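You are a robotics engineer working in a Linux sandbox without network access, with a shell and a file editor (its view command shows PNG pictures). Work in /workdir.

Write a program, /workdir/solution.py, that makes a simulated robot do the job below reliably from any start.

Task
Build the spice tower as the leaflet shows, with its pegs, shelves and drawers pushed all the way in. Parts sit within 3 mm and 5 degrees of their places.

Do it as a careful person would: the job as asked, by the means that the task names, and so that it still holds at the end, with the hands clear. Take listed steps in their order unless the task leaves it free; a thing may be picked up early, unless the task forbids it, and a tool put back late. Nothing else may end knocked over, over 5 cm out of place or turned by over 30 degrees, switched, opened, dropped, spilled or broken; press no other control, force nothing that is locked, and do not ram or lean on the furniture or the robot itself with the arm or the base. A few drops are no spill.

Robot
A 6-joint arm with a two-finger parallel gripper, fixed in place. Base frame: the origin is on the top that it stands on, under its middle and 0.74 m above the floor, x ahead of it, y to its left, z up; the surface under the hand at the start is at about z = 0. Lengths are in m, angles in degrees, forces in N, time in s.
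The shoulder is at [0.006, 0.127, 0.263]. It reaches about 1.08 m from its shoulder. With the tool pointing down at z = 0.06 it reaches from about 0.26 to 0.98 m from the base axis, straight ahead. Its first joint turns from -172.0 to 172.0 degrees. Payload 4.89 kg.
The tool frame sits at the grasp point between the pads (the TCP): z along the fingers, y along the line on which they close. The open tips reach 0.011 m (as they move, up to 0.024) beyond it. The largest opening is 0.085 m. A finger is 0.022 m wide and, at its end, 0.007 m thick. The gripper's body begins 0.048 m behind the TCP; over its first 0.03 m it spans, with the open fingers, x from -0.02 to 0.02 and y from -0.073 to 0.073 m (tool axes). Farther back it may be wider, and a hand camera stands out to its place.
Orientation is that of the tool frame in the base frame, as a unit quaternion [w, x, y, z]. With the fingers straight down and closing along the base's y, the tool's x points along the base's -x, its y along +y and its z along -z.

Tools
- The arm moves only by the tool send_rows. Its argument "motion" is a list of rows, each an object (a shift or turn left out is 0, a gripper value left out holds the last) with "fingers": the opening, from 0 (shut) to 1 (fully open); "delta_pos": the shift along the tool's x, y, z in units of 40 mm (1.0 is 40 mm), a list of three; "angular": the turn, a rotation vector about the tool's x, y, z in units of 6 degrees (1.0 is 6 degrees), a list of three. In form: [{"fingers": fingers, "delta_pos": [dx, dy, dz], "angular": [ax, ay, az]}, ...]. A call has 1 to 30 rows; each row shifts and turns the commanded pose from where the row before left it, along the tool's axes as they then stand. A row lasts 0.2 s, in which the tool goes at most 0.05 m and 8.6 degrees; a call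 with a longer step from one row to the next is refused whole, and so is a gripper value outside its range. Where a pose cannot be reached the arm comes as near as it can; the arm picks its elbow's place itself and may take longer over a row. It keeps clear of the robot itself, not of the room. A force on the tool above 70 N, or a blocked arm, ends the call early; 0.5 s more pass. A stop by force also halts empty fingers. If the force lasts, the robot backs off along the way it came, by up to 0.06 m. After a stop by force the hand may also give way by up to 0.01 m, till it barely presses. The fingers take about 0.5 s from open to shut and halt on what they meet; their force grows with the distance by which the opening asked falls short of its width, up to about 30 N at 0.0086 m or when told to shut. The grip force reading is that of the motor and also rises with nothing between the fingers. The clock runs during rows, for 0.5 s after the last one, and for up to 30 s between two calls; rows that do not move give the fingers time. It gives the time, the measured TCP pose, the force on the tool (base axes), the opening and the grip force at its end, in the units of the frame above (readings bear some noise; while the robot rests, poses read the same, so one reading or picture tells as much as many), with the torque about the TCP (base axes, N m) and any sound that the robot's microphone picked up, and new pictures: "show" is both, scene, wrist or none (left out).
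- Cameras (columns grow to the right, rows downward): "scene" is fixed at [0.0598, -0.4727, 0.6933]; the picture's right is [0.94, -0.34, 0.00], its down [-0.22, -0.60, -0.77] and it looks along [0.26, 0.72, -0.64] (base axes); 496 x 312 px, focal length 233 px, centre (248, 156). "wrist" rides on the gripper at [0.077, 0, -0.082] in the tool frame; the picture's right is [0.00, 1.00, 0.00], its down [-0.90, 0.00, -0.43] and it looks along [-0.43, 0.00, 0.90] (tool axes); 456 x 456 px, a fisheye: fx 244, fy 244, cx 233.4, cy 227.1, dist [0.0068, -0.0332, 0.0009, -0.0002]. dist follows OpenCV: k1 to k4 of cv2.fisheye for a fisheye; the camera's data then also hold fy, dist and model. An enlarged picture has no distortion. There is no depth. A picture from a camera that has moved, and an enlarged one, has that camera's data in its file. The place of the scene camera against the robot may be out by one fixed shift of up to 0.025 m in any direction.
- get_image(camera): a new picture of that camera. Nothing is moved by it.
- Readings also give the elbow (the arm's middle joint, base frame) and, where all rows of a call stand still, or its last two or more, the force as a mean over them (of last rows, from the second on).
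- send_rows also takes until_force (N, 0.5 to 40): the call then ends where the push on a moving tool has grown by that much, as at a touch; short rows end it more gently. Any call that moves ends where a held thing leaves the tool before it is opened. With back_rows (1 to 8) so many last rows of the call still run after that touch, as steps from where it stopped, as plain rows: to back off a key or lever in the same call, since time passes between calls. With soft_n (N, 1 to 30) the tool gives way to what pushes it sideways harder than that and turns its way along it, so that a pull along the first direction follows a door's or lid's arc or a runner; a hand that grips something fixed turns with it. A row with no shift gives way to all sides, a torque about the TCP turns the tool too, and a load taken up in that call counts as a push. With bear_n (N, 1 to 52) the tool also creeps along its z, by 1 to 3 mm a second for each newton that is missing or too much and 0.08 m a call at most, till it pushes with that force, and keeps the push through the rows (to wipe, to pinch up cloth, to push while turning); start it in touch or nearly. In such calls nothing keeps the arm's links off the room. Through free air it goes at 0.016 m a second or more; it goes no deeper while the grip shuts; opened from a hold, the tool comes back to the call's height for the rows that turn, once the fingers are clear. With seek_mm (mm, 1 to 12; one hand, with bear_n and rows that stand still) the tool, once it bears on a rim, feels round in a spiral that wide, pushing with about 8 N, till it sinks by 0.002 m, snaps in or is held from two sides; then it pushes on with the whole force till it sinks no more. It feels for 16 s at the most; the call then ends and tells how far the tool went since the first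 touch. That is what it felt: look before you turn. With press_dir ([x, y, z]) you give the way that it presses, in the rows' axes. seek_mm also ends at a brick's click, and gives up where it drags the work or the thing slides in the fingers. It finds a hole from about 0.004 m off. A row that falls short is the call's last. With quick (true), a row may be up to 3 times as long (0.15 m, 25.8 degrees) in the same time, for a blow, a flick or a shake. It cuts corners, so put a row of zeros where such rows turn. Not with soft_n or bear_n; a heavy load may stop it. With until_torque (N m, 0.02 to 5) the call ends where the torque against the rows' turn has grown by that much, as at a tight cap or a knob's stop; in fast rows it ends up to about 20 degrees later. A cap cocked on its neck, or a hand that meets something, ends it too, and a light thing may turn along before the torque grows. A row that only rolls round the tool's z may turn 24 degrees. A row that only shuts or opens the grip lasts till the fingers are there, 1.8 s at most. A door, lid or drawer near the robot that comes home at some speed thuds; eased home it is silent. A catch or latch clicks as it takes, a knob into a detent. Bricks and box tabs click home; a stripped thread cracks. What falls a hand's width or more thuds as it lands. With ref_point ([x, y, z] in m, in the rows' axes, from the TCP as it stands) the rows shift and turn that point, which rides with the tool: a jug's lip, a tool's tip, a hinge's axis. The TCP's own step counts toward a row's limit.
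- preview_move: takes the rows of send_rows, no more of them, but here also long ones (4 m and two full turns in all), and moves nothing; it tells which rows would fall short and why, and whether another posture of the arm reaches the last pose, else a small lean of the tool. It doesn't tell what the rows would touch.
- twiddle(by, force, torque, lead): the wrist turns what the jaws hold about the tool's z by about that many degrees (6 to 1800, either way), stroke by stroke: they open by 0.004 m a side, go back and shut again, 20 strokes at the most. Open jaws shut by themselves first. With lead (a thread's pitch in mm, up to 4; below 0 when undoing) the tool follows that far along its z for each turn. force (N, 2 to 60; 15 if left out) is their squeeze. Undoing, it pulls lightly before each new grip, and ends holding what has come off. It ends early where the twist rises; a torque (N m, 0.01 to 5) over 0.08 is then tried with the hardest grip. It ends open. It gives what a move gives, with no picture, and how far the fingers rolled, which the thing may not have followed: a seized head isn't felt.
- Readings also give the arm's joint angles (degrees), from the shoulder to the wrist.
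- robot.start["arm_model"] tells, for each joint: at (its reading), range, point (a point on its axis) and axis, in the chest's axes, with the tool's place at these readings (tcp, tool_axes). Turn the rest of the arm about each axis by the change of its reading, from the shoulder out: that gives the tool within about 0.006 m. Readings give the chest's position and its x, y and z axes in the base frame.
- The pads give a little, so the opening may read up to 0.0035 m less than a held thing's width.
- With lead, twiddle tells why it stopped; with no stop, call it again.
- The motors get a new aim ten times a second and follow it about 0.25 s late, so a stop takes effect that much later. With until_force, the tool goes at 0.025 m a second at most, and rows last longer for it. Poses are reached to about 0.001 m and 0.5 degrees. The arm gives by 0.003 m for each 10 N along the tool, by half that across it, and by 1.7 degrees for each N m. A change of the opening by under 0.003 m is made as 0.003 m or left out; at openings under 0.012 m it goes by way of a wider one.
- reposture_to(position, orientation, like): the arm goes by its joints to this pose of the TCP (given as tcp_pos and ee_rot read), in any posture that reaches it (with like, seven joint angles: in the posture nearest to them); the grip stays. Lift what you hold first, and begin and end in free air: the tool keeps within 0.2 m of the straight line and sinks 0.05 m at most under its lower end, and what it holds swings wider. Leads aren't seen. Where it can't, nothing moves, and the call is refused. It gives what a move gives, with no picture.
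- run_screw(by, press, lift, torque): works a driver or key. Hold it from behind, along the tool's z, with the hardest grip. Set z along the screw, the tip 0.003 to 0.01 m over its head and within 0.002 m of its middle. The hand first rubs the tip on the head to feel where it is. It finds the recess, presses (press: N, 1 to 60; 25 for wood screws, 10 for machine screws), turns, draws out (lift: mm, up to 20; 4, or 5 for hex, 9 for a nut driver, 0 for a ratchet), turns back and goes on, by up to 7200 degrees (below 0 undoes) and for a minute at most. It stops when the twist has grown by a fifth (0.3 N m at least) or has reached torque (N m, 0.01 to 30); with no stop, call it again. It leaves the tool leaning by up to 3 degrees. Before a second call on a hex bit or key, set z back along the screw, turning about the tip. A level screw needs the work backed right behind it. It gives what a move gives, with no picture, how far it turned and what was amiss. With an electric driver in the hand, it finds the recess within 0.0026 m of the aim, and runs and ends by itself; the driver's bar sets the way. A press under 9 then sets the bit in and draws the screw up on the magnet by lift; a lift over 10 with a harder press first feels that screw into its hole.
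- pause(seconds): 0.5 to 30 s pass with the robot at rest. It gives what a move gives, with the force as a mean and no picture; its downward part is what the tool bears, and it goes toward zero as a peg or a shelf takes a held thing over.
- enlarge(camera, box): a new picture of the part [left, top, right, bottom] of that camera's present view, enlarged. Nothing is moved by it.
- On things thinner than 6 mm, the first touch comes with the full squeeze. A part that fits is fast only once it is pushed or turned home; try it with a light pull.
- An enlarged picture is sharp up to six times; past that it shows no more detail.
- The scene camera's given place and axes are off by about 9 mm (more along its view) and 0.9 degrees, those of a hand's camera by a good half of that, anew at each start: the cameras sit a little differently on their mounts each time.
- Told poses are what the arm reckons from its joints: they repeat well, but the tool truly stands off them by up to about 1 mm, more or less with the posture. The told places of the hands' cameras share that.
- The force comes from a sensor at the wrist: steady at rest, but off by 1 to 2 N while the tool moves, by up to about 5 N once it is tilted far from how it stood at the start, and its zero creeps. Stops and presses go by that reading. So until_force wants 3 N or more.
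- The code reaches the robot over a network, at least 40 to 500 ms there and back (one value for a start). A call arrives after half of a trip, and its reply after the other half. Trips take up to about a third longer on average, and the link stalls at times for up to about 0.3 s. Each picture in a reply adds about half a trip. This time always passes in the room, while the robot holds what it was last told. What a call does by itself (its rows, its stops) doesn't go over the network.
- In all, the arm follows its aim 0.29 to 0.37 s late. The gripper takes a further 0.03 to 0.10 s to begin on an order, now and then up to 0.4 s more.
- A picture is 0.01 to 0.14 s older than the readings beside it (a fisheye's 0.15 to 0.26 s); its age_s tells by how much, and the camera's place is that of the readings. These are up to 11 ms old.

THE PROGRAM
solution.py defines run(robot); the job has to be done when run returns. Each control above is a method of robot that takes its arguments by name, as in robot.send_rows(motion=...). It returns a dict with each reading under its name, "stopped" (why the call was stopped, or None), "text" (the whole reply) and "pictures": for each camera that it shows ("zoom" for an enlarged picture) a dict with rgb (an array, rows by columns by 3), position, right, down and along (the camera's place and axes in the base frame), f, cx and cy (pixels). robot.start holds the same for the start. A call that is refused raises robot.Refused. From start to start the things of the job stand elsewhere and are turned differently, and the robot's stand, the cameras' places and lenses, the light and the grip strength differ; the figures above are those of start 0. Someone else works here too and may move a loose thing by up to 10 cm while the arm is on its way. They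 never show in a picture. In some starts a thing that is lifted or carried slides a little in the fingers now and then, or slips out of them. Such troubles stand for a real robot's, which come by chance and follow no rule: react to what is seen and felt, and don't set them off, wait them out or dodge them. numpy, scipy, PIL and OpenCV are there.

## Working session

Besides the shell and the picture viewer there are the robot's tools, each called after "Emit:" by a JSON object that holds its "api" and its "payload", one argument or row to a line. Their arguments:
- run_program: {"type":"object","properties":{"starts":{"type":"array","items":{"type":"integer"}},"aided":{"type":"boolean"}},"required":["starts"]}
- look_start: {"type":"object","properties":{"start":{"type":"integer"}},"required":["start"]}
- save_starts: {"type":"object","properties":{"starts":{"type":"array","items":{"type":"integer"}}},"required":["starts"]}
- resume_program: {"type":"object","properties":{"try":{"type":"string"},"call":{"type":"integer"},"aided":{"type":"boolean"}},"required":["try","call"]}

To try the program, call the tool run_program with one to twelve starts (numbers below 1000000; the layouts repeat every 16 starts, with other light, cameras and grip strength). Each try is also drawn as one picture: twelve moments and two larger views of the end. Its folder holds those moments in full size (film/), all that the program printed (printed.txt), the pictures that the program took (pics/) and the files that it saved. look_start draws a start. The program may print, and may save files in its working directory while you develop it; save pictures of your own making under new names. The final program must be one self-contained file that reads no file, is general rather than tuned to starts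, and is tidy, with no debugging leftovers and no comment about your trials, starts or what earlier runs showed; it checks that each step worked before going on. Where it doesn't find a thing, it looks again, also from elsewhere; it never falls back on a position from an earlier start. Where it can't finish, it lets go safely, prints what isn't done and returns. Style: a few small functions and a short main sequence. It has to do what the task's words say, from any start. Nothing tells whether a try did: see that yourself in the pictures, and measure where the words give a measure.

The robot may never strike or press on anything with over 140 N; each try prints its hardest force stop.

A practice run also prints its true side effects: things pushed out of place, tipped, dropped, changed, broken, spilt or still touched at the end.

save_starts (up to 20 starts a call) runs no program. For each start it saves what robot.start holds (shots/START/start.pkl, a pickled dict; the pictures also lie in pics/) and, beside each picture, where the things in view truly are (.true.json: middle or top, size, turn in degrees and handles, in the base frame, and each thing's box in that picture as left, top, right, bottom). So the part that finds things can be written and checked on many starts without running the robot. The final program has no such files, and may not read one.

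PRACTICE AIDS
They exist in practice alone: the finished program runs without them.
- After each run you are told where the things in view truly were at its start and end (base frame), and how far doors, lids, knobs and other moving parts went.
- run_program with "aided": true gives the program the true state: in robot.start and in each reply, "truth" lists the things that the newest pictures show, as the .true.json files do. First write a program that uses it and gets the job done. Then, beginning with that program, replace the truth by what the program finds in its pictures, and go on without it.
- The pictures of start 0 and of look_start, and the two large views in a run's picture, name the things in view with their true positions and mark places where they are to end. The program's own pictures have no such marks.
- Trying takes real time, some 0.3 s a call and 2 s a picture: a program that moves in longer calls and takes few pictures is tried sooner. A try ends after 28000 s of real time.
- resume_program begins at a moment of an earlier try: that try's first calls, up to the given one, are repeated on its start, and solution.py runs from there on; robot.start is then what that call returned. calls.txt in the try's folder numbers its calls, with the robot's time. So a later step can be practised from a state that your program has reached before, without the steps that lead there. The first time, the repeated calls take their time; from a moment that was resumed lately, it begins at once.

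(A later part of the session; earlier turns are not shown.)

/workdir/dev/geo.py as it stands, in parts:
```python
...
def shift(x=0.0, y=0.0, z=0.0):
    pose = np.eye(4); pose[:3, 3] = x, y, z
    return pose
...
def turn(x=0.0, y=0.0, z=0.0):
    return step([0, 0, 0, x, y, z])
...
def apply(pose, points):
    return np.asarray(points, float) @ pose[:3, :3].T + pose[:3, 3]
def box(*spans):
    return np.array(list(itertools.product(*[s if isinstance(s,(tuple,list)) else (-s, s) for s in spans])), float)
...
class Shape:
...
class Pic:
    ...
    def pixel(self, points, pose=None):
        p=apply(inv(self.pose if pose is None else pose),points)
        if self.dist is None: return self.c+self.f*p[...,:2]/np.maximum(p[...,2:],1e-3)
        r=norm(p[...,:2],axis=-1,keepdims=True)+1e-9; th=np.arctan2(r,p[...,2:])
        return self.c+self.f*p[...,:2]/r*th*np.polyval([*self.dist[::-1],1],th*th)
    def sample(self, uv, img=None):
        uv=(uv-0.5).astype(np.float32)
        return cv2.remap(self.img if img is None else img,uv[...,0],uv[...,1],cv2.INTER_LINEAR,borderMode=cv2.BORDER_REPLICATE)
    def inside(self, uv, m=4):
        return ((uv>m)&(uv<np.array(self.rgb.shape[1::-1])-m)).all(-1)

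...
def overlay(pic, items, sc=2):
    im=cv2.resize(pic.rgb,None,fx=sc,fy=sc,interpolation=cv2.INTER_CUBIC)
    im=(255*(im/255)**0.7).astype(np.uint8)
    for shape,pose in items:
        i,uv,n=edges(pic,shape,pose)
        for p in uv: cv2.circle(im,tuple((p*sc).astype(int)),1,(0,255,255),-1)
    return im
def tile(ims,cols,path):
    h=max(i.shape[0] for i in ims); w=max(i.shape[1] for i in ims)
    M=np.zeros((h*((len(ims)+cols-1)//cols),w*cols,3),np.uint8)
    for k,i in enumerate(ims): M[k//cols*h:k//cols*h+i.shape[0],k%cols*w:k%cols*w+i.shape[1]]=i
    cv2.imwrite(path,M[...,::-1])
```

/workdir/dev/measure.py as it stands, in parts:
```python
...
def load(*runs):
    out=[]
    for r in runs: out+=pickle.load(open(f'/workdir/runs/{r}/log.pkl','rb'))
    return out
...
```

```bash
cd /workdir && cat shots/5/pics/*wrist.true.json | head -c 3000; echo; ls shots/5/pics; python3 -c "
import pickle
s=pickle.load(open('shots/5/start.pkl','rb'))
for k,v in s.items():
    if k!='pictures': print(k, v)
"; cat dev/m.py
```

```text
{"time_s": 0.0, "things": [{"name": "spice tower base", "centre": [0.415, -0.34, 0.013], "size": [0.124, 0.116, 0.026], "yaw": -5.0, "tilt": 0, "foot_top_z": [0.0, 0.026]}, {"name": "grooved side", "centre": [0.143, -0.324, 0.051], "size": [0.012, 0.086, 0.217], "yaw": 96.0, "tilt": 90, "foot_top_z": [0.008, 0.094]}, {"name": "locking peg", "centre": [0.213, -0.413, 0.017], "size": [0.038, 0.014, 0.018], "yaw": -101.0, "tilt": 0, "foot_top_z": [0.008, 0.026]}, {"name": "sliding shelf", "centre": [0.596, -0.336, 0.024], "size": [0.068, 0.092, 0.008], "yaw": -1.0, "tilt": 0, "foot_top_z": [0.02, 0.028], "box": [-22, 64, 33, 145]}, {"name": "grooved side", "centre": [0.149, -0.376, 0.051], "size": [0.012, 0.086, 0.217], "yaw": 96.0, "tilt": 90, "foot_top_z":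 [0.008, 0.094]}, {"name": "locking peg", "centre": [0.207, -0.508, 0.017], "size": [0.038, 0.014, 0.018], "yaw": -83.0, "tilt": 0, "foot_top_z": [0.008, 0.026]}, {"name": "sliding shelf", "centre": [0.706, -0.338, 0.024], "size": [0.068, 0.092, 0.008], "yaw": -1.0, "tilt": 0, "foot_top_z": [0.02, 0.028], "box": [-23, 154, 28, 216]}, {"name": "tower top", "centre": [0.111, -0.481, 0.027], "size": [0.116, 0.104, 0.038], "yaw": 6.0, "tilt": 0, "foot_top_z": [0.008, 0.046]}, {"name": "green spice drawer", "centre": [0.648, -0.473, 0.032], "size": [0.068, 0.108, 0.048], "yaw": -1.0, "tilt": 0, "foot_top_z": [0.008, 0.056], "box": [-28, 143, -14, 178]}, {"name": "yellow spice drawer", "centre": [0.777, -0.505, 0.031], "size": [0.068, 0.108, 0.048], "yaw": -25.0, "tilt": 11, "foot_top_z": [-0.002, 0.064], "box": [-31, 213, -5, 269]}, {"name": "blue spice drawer", "centre": [0.56, -0.471, 0.032], "size": [0.068, 0.108, 0.048], "yaw": -1.0, "tilt": 0, "foot_top_z": [0.008, 0.056]}, {"name": "spice tower leaflet", "centre": [0.404, -0.126, 0.133], "size": [0.42, 0.193, 0.265], "yaw": 2.0, "tilt": 0, "foot_top_z": [0.0, 0.265], "box": [-20, -37, 239, 138]}, {"name": "tower drawer board", "centre": [0.65, -0.41, 0.01], "size": [0.25, 0.245, 0.02], "yaw": -1.0, "tilt": 0, "foot_top_z": [0.0, 0.02], "box": [-31, 16, 91, 233]}]}
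000_scene.json
000_scene.png
000_scene.true.json
000_wrist.json
000_wrist.png
000_wrist.true.json
stopped None
text time: 0.0
tcp_pos: [0.7427, -0.0307, 0.1553]
ee_rot: [0.0, 0.0, 1.0, 0.0]
contact_force: [0.0, 0.0, 0.0]
ft_torque: [0.0, 0.0, 0.0]
grip_width: 0.0852
grasp_force: 0.0
joint angles: [-13.9, 34.7, 0.0, 88.5, 123.2, 90.0, -13.9]
elbow: [0.297, -0.0509, 0.612]
chest position: [0.0003, -0.0, 0.263]
chest axes: [[1.0, 0.0, 0.0], [0.0, 1.0, 0.0], [0.0, 0.0, 1.0]]
time 0.0
tcp_pos [0.7427, -0.0307, 0.1553]
ee_rot [0.0, 0.0, 1.0, 0.0]
contact_force [0.0, 0.0, 0.0]
ft_torque [0.0, 0.0, 0.0]
grip_width 0.0852
grasp_force 0.0
joint angles [-13.9, 34.7, 0.0, 88.5, 123.2, 90.0, -13.9]
elbow [0.297, -0.0509, 0.612]
chest position [0.0003, -0.0, 0.263]
chest axes [[1.0, 0.0, 0.0], [0.0, 1.0, 0.0], [0.0, 0.0, 1.0]]
arm_model {'at': [-13.89, 34.74, 0.0, 88.49, 123.22, 90.0, -13.91], 'range': [[-170.0, 170.0], [-95.0, 112.0], [0.0, 0.0], [2.0, 164.0], [-66.0, 273.0], [-170.0, 170.0], [-175.0, 175.0]], 'point': [[0.06, 0.0, 0.0], [0.0931, 0.134, 0.0], [0.0931, 0.134, 0.0], [0.2968, -0.0514, 0.3493], [0.6151, -0.1301, 0.1344], [0.6456, -0.0068, 0.1344], [0.7426, -0.0308, 0.0344]], 'axis': [[0.0, 0.0, 1.0], [0.2401, 0.9707, 0.0], [0.0, 0.0, 0.0], [0.2401, 0.9707, 0.0], [-0.2401, -0.9707, 0.0], [-0.9707, 0.2401, 0.0003], [-0.0002, 0.0001, -1.0]], 'slides': [False, False, False, False, False, False, False], 'tcp': [0.7426, -0.0308, -0.1077], 'tool_axes': [[-1.0, -0.0004, 0.0002], [-0.0004, 1.0, 0.0001], [-0.0002, 0.0001, -1.0]]}
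import sys
from PIL import Image, ImageDraw
out=sys.argv[1]; cols=int(sys.argv[2]); sc=float(sys.argv[3]); fs=sys.argv[4:]
ims=[Image.open(f).convert('RGB') for f in fs]
w=int(max(i.width for i in ims)*sc); h=int(max(i.height for i in ims)*sc)
M=Image.new('RGB',(w*cols,h*((len(ims)+cols-1)//cols)))
for k,(i,f) in enumerate(zip(ims,fs)):
    i=i.resize((int(i.width*sc),int(i.height*sc)),Image.BICUBIC); ImageDraw.Draw(i).text((2,2),f.split('/')[-1],fill=(255,0,255))
    M.paste(i,((k%cols)*w,(k//cols)*h))
M.save(out)
```

View /workdir/view/all_scene.png

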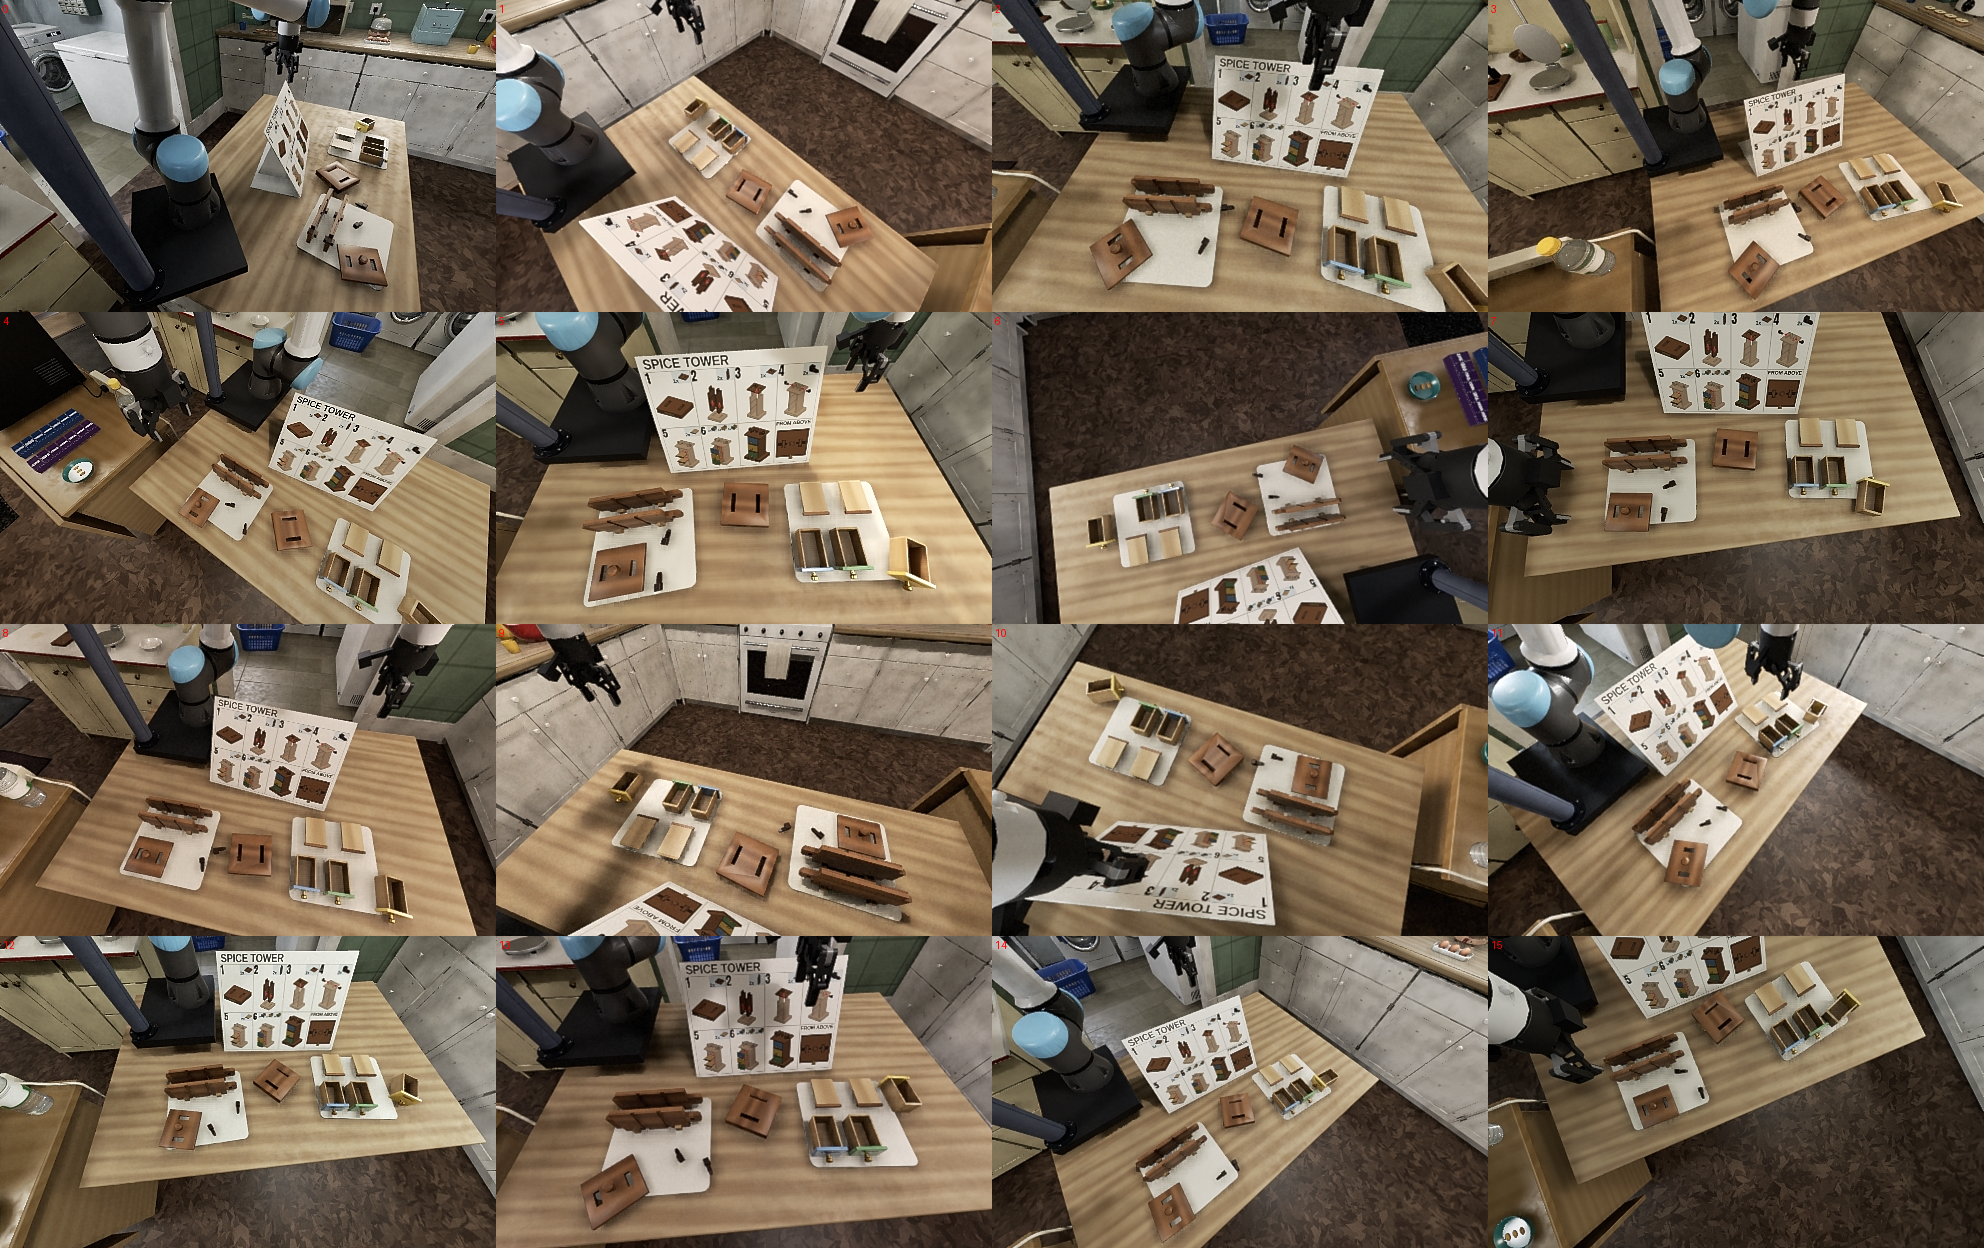

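```bash
cd /workdir && python3 - <<'E'
import json,glob,numpy as np,pickle
for s in range(16):
    th={}
    for f in glob.glob(f'shots/{s}/pics/*.true.json'):
        for t in json.load(open(f))['things']:
            th[(t['name'],tuple(t['centre']))]=t
    st=pickle.load(open(f'shots/{s}/start.pkl','rb'))
    o=[]
    for (n,c),t in sorted(th.items()):
        n=n.replace('spice ','').replace('tower ','').replace('grooved ','').replace('locking ','').replace('sliding ','').replace(' drawer','')
        o.append(f"{n}({c[0]*1000:.0f},{c[1]*1000:.0f},{t['yaw']:.0f}"+(f",t{t['tilt']},z{c[2]*1000:.0f}" if t['tilt'] and n!='side' or n=='peg' else '')+")")
    print(s,' '.join(o))
E
```

```text
0 blue(824,68,44) green(888,128,44) side(437,-114,128) side(469,-155,128) peg(546,-176,-171,t0,z17) peg(616,-110,-63,t90,z7) shelf(754,189,44) shelf(834,265,44) base(617,32,-81) leaflet(478,220,54) top(465,-281,-28) yellow(962,284,-72,t5,z29)
1 blue(494,-340,92) green(491,-252,92) side(338,-748,-177) side(390,-744,-177) peg(469,-704,-40,t0,z17) peg(487,-637,93,t0,z17) shelf(354,-202,92) shelf(357,-312,92) base(386,-520,-76) drawer board(428,-254,92) top(530,-832,-31) yellow(494,-100,98,t8,z28)
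2 blue(626,-521,-13) green(712,-541,-13) side(210,-440,90) side(210,-388,90) peg(305,-522,67,t0,z17) peg(355,-420,-166,t14,z13) shelf(689,-396,-13) shelf(796,-421,-13) base(467,-460,164) leaflet(507,-184,-6) drawer board(726,-479,-13) top(112,-543,136) yellow(856,-585,25,t6,z29)
3 blue(620,-527,-6) green(707,-535,-6) side(210,-440,90) side(210,-388,90) peg(321,-553,-46,t0,z17) peg(351,-454,-86,t90,z7) shelf(666,-395,-6) shelf(775,-405,-6) base(457,-447,106) leaflet(465,-181,5) top(136,-585,29) yellow(856,-589,-29,t9,z28)
4 blue(633,-512,3) green(721,-507,3) side(210,-440,90) side(210,-388,90) lid(-260,-450,-180) peg(234,-515,21,t0,z17) peg(328,-554,-63,t0,z17) shelf(658,-374,3) shelf(768,-368,3) base(461,-468,130) panel board(210,-480,0) top(146,-582,-87) water bottle(-260,-450,-180) yellow(885,-484,77,t7,z28)
5 blue(560,-471,-1) green(648,-473,-1) side(143,-324,96) side(149,-376,96) peg(207,-508,-83,t0,z17) peg(213,-413,-101,t0,z17) shelf(596,-336,-1) shelf(706,-338,-1) base(415,-340,-5) leaflet(404,-126,2) drawer board(650,-410,-1) top(111,-481,6) yellow(777,-505,-25,t11,z31)
6 blue(622,-543,0) green(710,-543,0) side(203,-430,88) side(204,-378,88) peg(288,-477,-14,t0,z17) peg(326,-562,159,t0,z17) shelf(655,-407,0) shelf(765,-407,0) base(431,-446,-132) panel board(202,-470,-2) top(160,-565,-36) water bottle(-260,-450,-180) yellow(879,-487,179)
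7 blue(626,-512,-8) green(713,-524,-8) side(201,-426,86) side(205,-374,86) peg(230,-568,77,t0,z17) peg(249,-488,16,t0,z17) shelf(678,-382,-8) shelf(787,-398,-8) base(449,-404,167) panel board(199,-466,-4) top(136,-548,172) yellow(801,-589,157)
8 blue(519,-513,2) green(607,-510,2) side(110,-440,90) side(110,-388,90) peg(225,-534,107,t0,z17) peg(263,-483,-162,t90,z7) shelf(546,-376,2) shelf(656,-372,2) base(360,-477,-173) leaflet(379,-171,-6) top(60,-540,0) yellow(744,-524,-2,t12,z30)
9 blue(521,-288,92) green(518,-200,92) side(388,-690,180) side(440,-690,180) peg(509,-535,-54,t90,z7) peg(515,-626,-128,t0,z17) shelf(380,-150,92) shelf(384,-260,92) base(386,-461,81) drawer board(455,-203,92) top(540,-740,90) yellow(499,-17,-88)
10 blue(493,-328,90) green(493,-240,90) side(328,-743,-178) side(380,-741,-178) peg(468,-610,93,t26,z16) peg(503,-660,92,t0,z17) shelf(357,-295,90) shelf(357,-185,90) base(439,-489,-24) leaflet(134,-515,104) top(479,-773,6) yellow(545,-70,31,t8,z28)
11 blue(530,-435,-10) green(617,-451,-10) side(103,-379,89) side(104,-327,89) peg(144,-454,-31,t0,z17) peg(214,-460,-62,t0,z17) shelf(587,-307,-10) shelf(696,-327,-10) base(375,-437,-158) leaflet(383,-125,2) drawer board(628,-389,-10) top(28,-490,32) yellow(753,-482,96,t8,z30)
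12 blue(514,-450,-7) green(601,-460,-7) side(101,-335,92) side(103,-387,92) peg(126,-511,116,t0,z17) peg(209,-446,87,t0,z17) shelf(562,-319,-7) shelf(672,-331,-7) base(352,-356,44) top(32,-496,-101) yellow(765,-446,-31,t8,z28)
13 blue(611,-463,-3) green(699,-468,-3) side(210,-390,90) side(210,-338,90) peg(263,-469,-59,t0,z17) peg(333,-502,111,t0,z17) shelf(652,-329,-3) shelf(762,-335,-3) base(452,-362,-118) leaflet(499,-134,0) drawer board(703,-405,-3) top(130,-533,-148) yellow(852,-343,180,t9,z29)
14 blue(586,-509,-6) green(673,-518,-6) side(160,-440,90) side(160,-388,90) peg(237,-565,0,t0,z17) peg(296,-570,80,t0,z9) shelf(633,-377,-6) shelf(742,-389,-6) base(421,-412,63) leaflet(424,-182,-6) top(64,-550,85) yellow(785,-536,-97)
15 blue(628,-517,10) green(714,-501,10) side(214,-437,89) side(215,-385,89) peg(289,-480,162,t0,z17) peg(322,-568,84,t0,z17) shelf(636,-377,10) shelf(745,-358,10) base(461,-367,-73) leaflet(460,-180,0) panel board(214,-477,-1) top(176,-551,178) yellow(825,-494,111)
```

```bash
cd /workdir && ls runs/003_start5/pics runs/004_start5/pics runs/005_start5/pics | head -80; cat dev/leaf.py
```

```text
runs/003_start5/pics:
000_scene.json
000_scene.png
000_wrist.json
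000_wrist.png
001_zoom.json
001_zoom.png

runs/004_start5/pics:
000_scene.json
000_scene.png
000_wrist.json
000_wrist.png
001_zoom.json
001_zoom.png
002_zoom.json
002_zoom.png
003_zoom.json
003_zoom.png
004_zoom.json
004_zoom.png
005_zoom.json
005_zoom.png
006_zoom.json
006_zoom.png
007_zoom.json
007_zoom.png
008_zoom.json
008_zoom.png
009_zoom.json
009_zoom.png
010_zoom.json
010_zoom.png

runs/005_start5/pics:
000_scene.json
000_scene.png
000_wrist.json
000_wrist.png
011_wrist.json
011_wrist.png
012_zoom.json
012_zoom.png
013_zoom.json
013_zoom.png
014_zoom.json
014_zoom.png
017_wrist.json
017_wrist.png
018_zoom.json
018_zoom.png
022_wrist.json
022_wrist.png
023_zoom.json
023_zoom.png
027_wrist.json
027_wrist.png
028_zoom.json
028_zoom.png
032_wrist.json
032_wrist.png
033_zoom.json
033_zoom.png
037_wrist.json
037_wrist.png
038_zoom.json
038_zoom.png
043_wrist.json
043_wrist.png
044_zoom.json
044_zoom.png
import pickle, numpy as np, json
from PIL import Image, ImageDraw
M=Image.new('RGB',(480*4,360*4))
for i in range(16):
    s=pickle.load(open(f'shots/{i}/start.pkl','rb'))
    im=Image.fromarray(s['pictures']['scene']['rgb'])
    b=[t for t in json.load(open(f'shots/{i}/pics/000_scene.true.json'))['things'] if 'leaflet' in t['name']]
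    if b:
        M.paste(im.crop(b[0]['box']).resize((480,360),Image.BICUBIC),((i%4)*480,(i//4)*360))
    w=s['pictures']['wrist']; print(i,w['cx'],w['cy'],w['f'],w['fy'],w['dist'],np.round(np.array(w['position'])-s['tcp_pos'],4),w['along'],w['right'], s['arm_model']['point'][0], s['arm_model']['range'][0])
M.save('view/a.png')
```

```bash
cd /workdir/dev && cat > t2.py <<'E'
from measure import *
def leaf(p):
    g=p.get; T=shift(0,g('y0'),g('z0'))@turn(x=-g('a'))
    return [apply(T,box(g('X'),(0,2),(0,g('H')))),box(g('fx'),(g('y0')+3,g('fy')),(0,3))]
D=dict(y0=-96,a=27,X=210,z0=1,H=297,fx=190,fy=96)
ims=[]
for i,c,yaw,cam in ((0,(478,220),54,'wrist'),(0,(478,220),54,'scene'),(10,(134,-515),104,'scene'),(2,(507,-184),-6,'wrist'),(13,(499,-134),0,'wrist'),(11,(383,-125),2,'wrist'),(5,(404,-126),2,'scene'),(8,(379,-171),-6,'scene'),(14,(424,-182),-6,'scene')):
    s=pickle.load(open(f'../shots/{i}/start.pkl','rb')); P=shift(*c,0)@turn(z=yaw)
    S=Shape(leaf(D),8)
    ims.append(overlay(Pic(s['pictures'][cam]),[(S,P)],1.2))
tile(ims,3,'/workdir/view/a.png')
E
python3 t2.py; cd ..; python3 dev/m.py view/b.png 3 1.3 runs/005_start5/pics/011_wrist.png runs/005_start5/pics/012_zoom.png runs/005_start5/pics/013_zoom.png runs/005_start5/pics/014_zoom.png runs/005_start5/pics/017_wrist.png runs/005_start5/pics/022_wrist.png
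```

```text
(no output)
```

View /workdir/view/a.png

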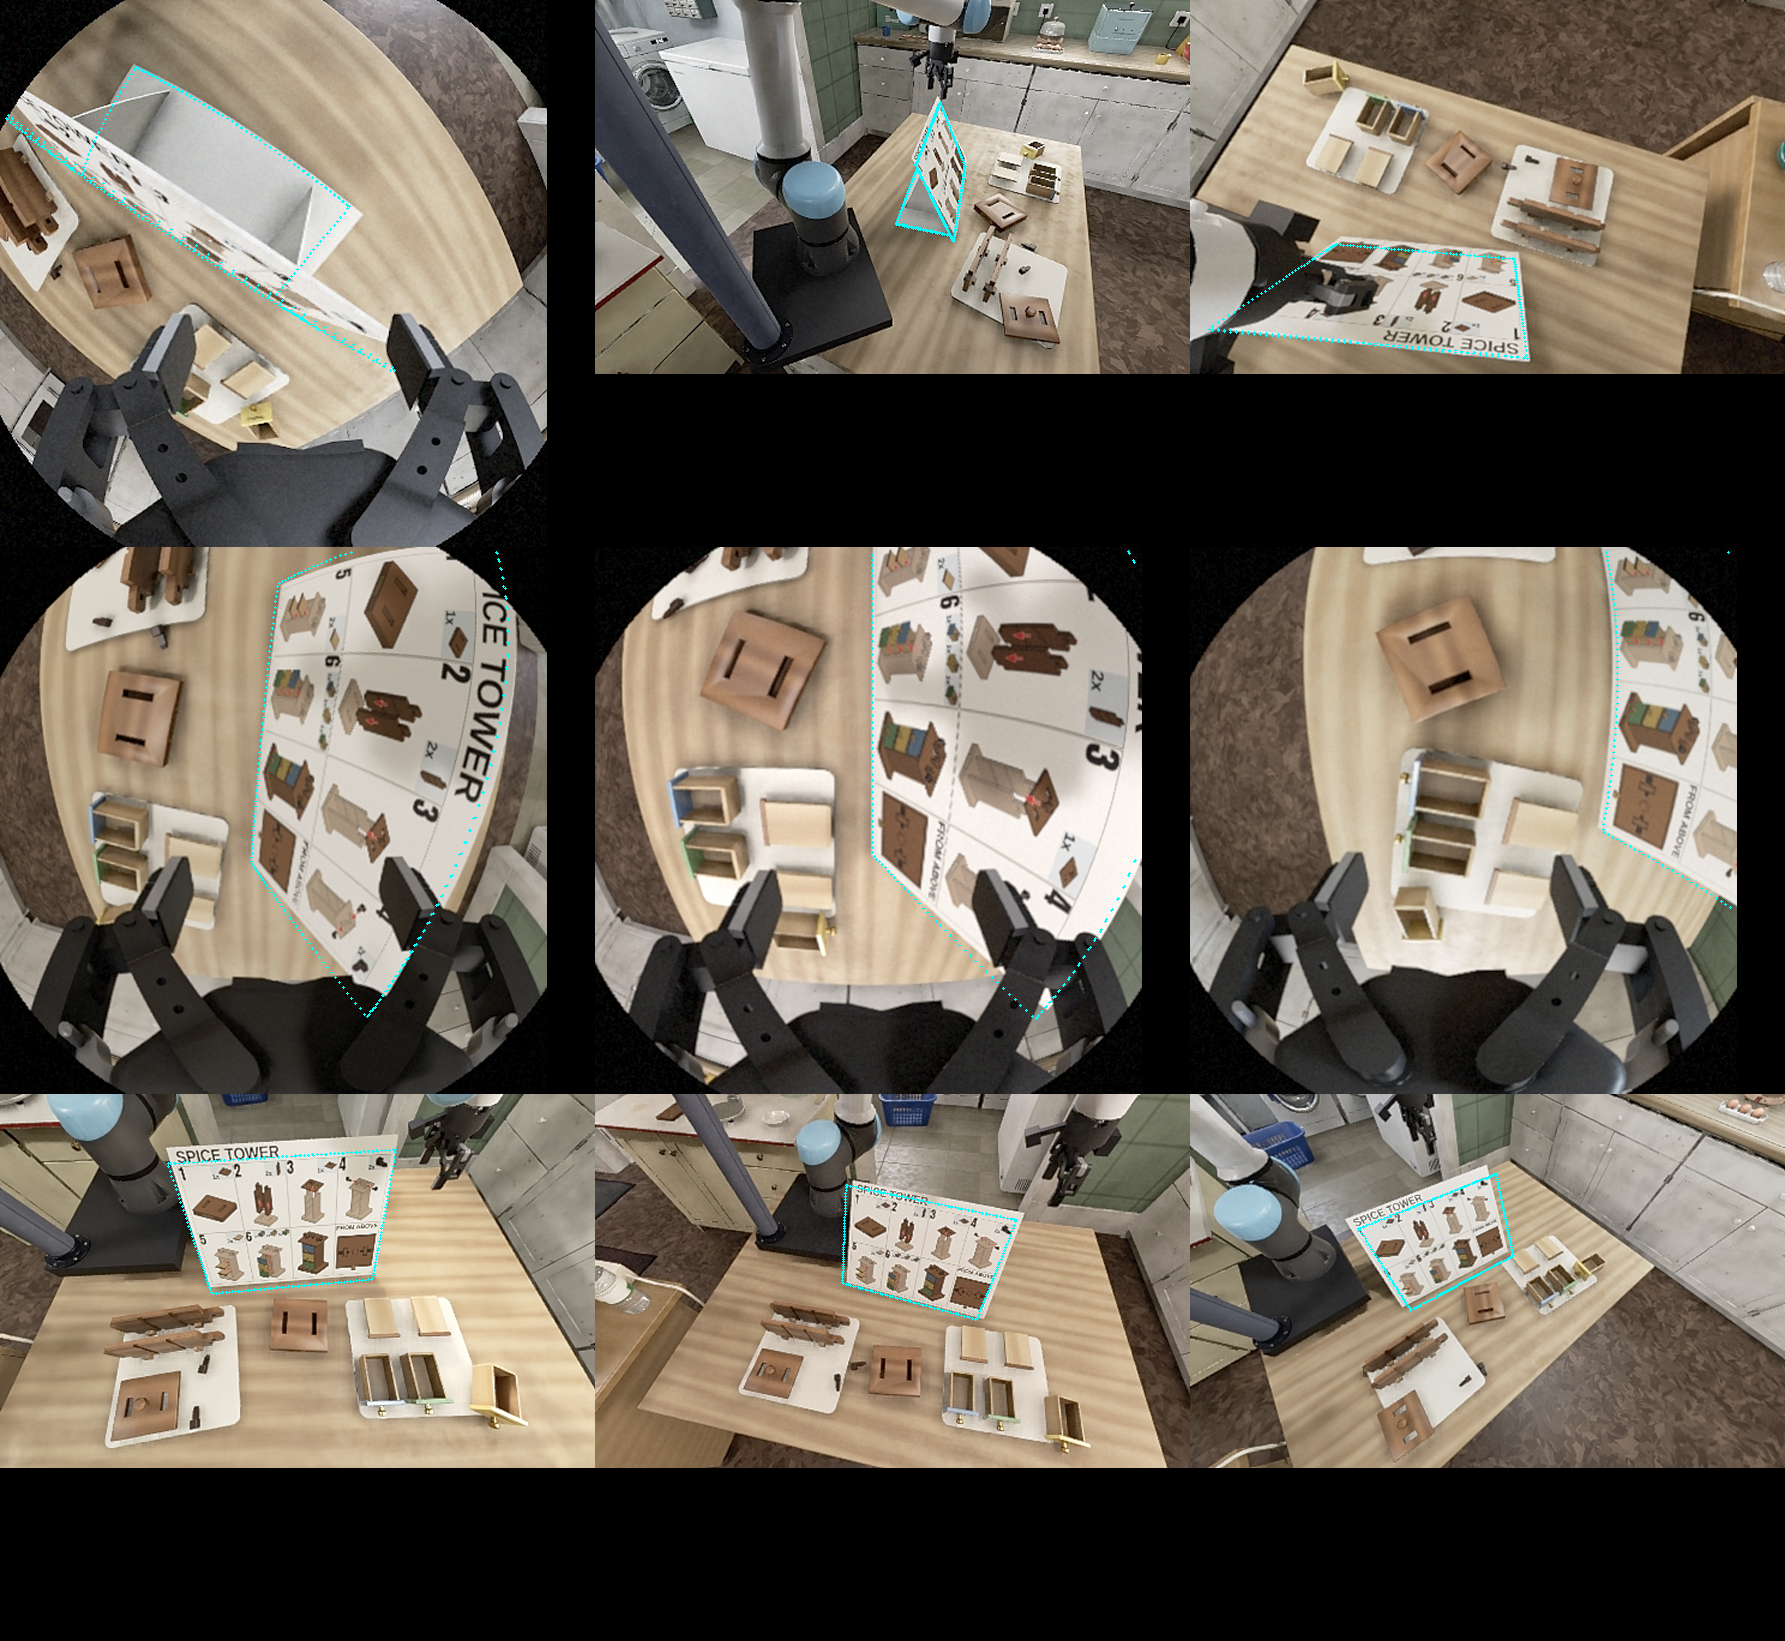

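View /workdir/view/b.png

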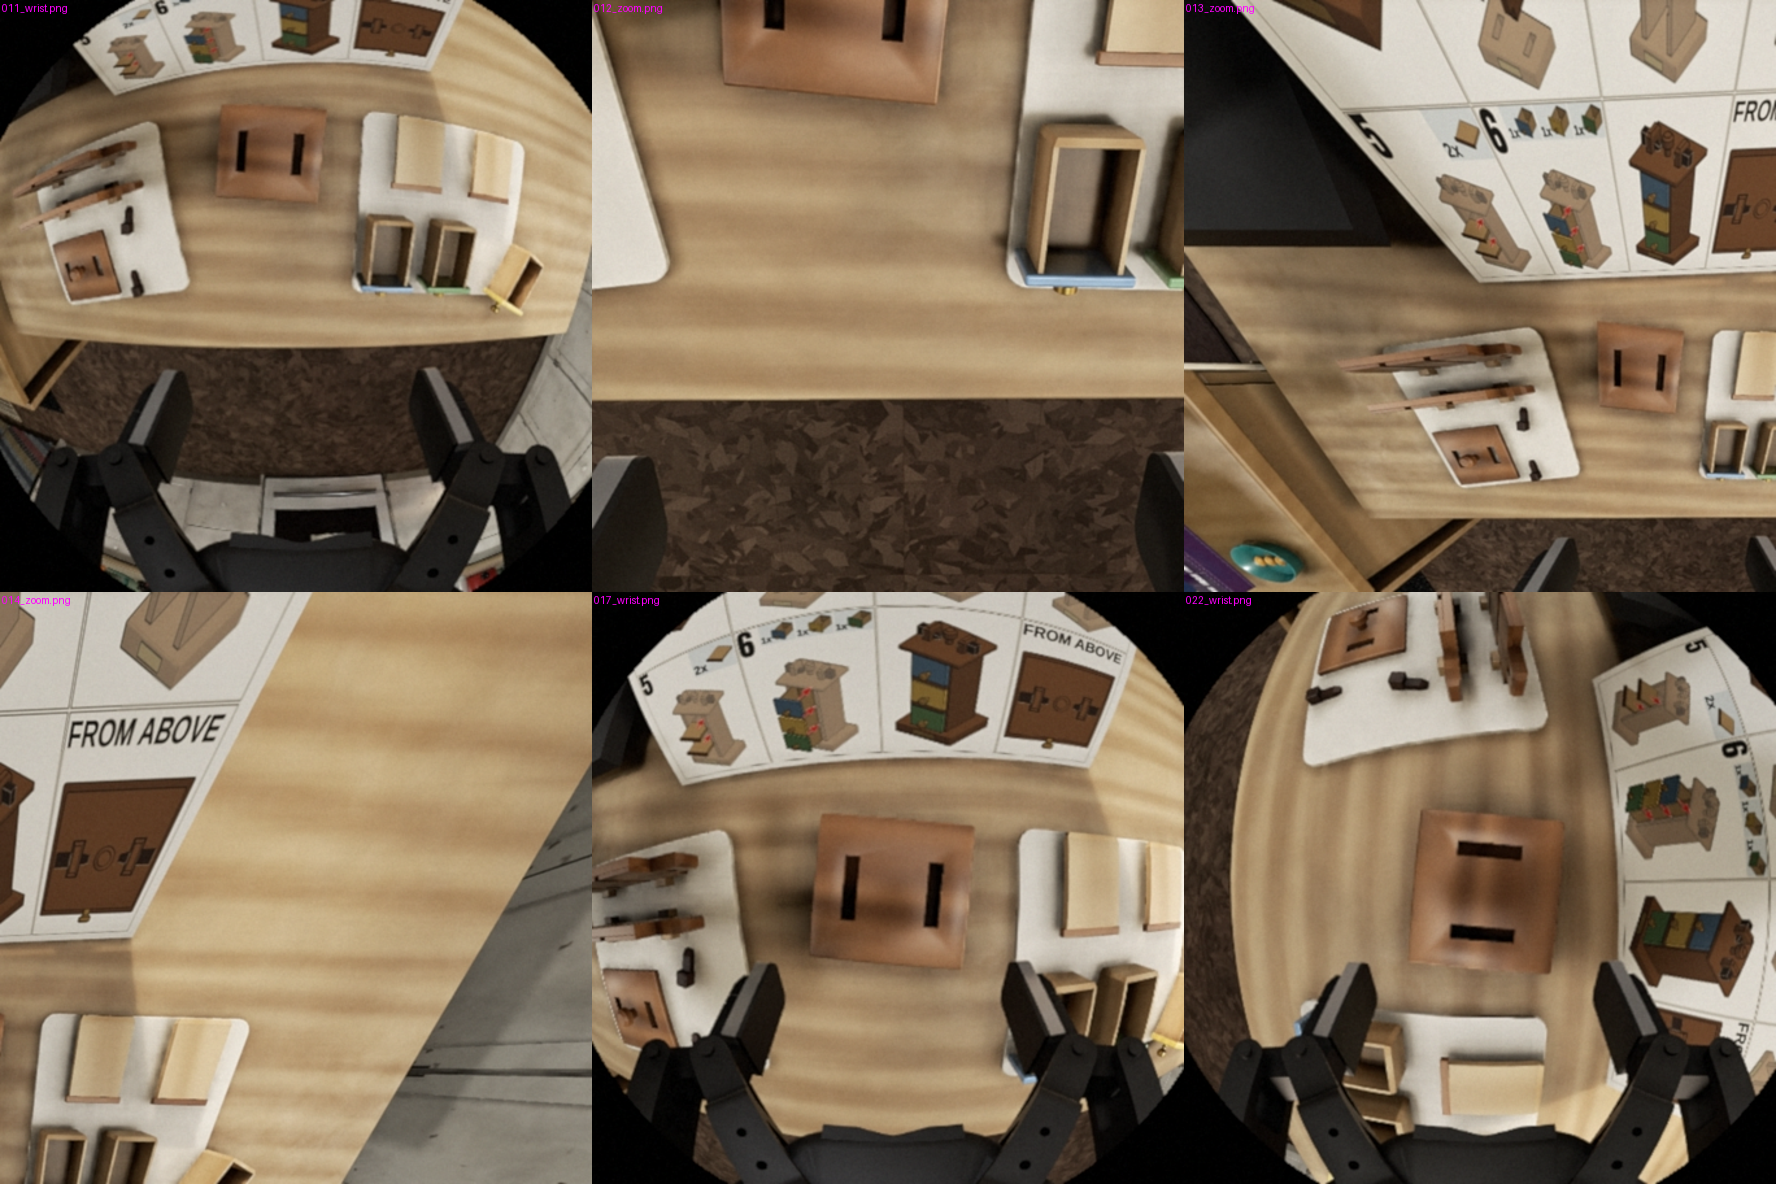

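```bash
cd /workdir/dev && cat > t2.py <<'E'
from measure import *
def leaf(p):
    g=p.get; T=shift(0,g('y0'),g('z0'))@turn(x=-g('a'))
    return [apply(T,box(g('X'),(0,2),(0,g('H')))),box(g('fx'),(g('y0')+3,g('fy')),(0,3))]
D=dict(y0=-96,a=27,X=210,z0=1,H=297,fx=190,fy=96)
V=[]
for i,c,yaw,cam in ((0,(478,220),54,'wrist'),(0,(478,220),54,'scene'),(10,(134,-515),104,'scene'),(2,(507,-184),-6,'wrist'),(13,(499,-134),0,'scene'),(2,(507,-184),-6,'scene'),(3,(465,-181),5,'scene'),(11,(383,-125),2,'scene'),(5,(404,-126),2,'scene'),(8,(379,-171),-6,'scene'),(14,(424,-182),-6,'scene'),(10,(134,-515),104,'wrist')):
    s=pickle.load(open(f'../shots/{i}/start.pkl','rb')); V.append((Pic(s['pictures'][cam]),shift(*c,0)@turn(z=yaw)))
best=[]
for a in np.arange(18,36,1.):
  for H in np.arange(280,350,4.):
    T=shift(0,-96,0)@turn(x=-a); P=apply(T,np.c_[np.linspace(-200,200,40),np.zeros(40),np.full(40,H)]); sc=0
    for pic,L in V:
        uv=pic.pixel(apply(L,P)); uv2=pic.pixel(apply(L,P-T[:3,2]*5)); n=uv2-uv; n/=norm(n,axis=1)[:,None]
        ok=pic.inside(uv)
        d=(pic.sample((uv+2*n)[None])-pic.sample((uv-2*n)[None]))[0,:,2]
        sc+=(d*ok).clip(0,60).sum()
    best.append((sc,a,H))
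best.sort(reverse=True); print(best[:8])
D['a'],D['H']=best[0][1:]
S=Shape(leaf(D),8)
tile([overlay(p,[(S,P)],1) for p,P in V],4,'/workdir/view/a.png')
E
python3 t2.py
```

```text
[(np.float32(13400.665), np.float64(29.0), np.float64(312.0)), (np.float32(12867.396), np.float64(30.0), np.float64(312.0)), (np.float32(12501.562), np.float64(31.0), np.float64(308.0)), (np.float32(12448.053), np.float64(31.0), np.float64(312.0)), (np.float32(12417.047), np.float64(28.0), np.float64(320.0)), (np.float32(10835.471), np.float64(32.0), np.float64(312.0)), (np.float32(10731.2705), np.float64(23.0), np.float64(324.0)), (np.float32(10710.254), np.float64(29.0), np.float64(320.0))]
```

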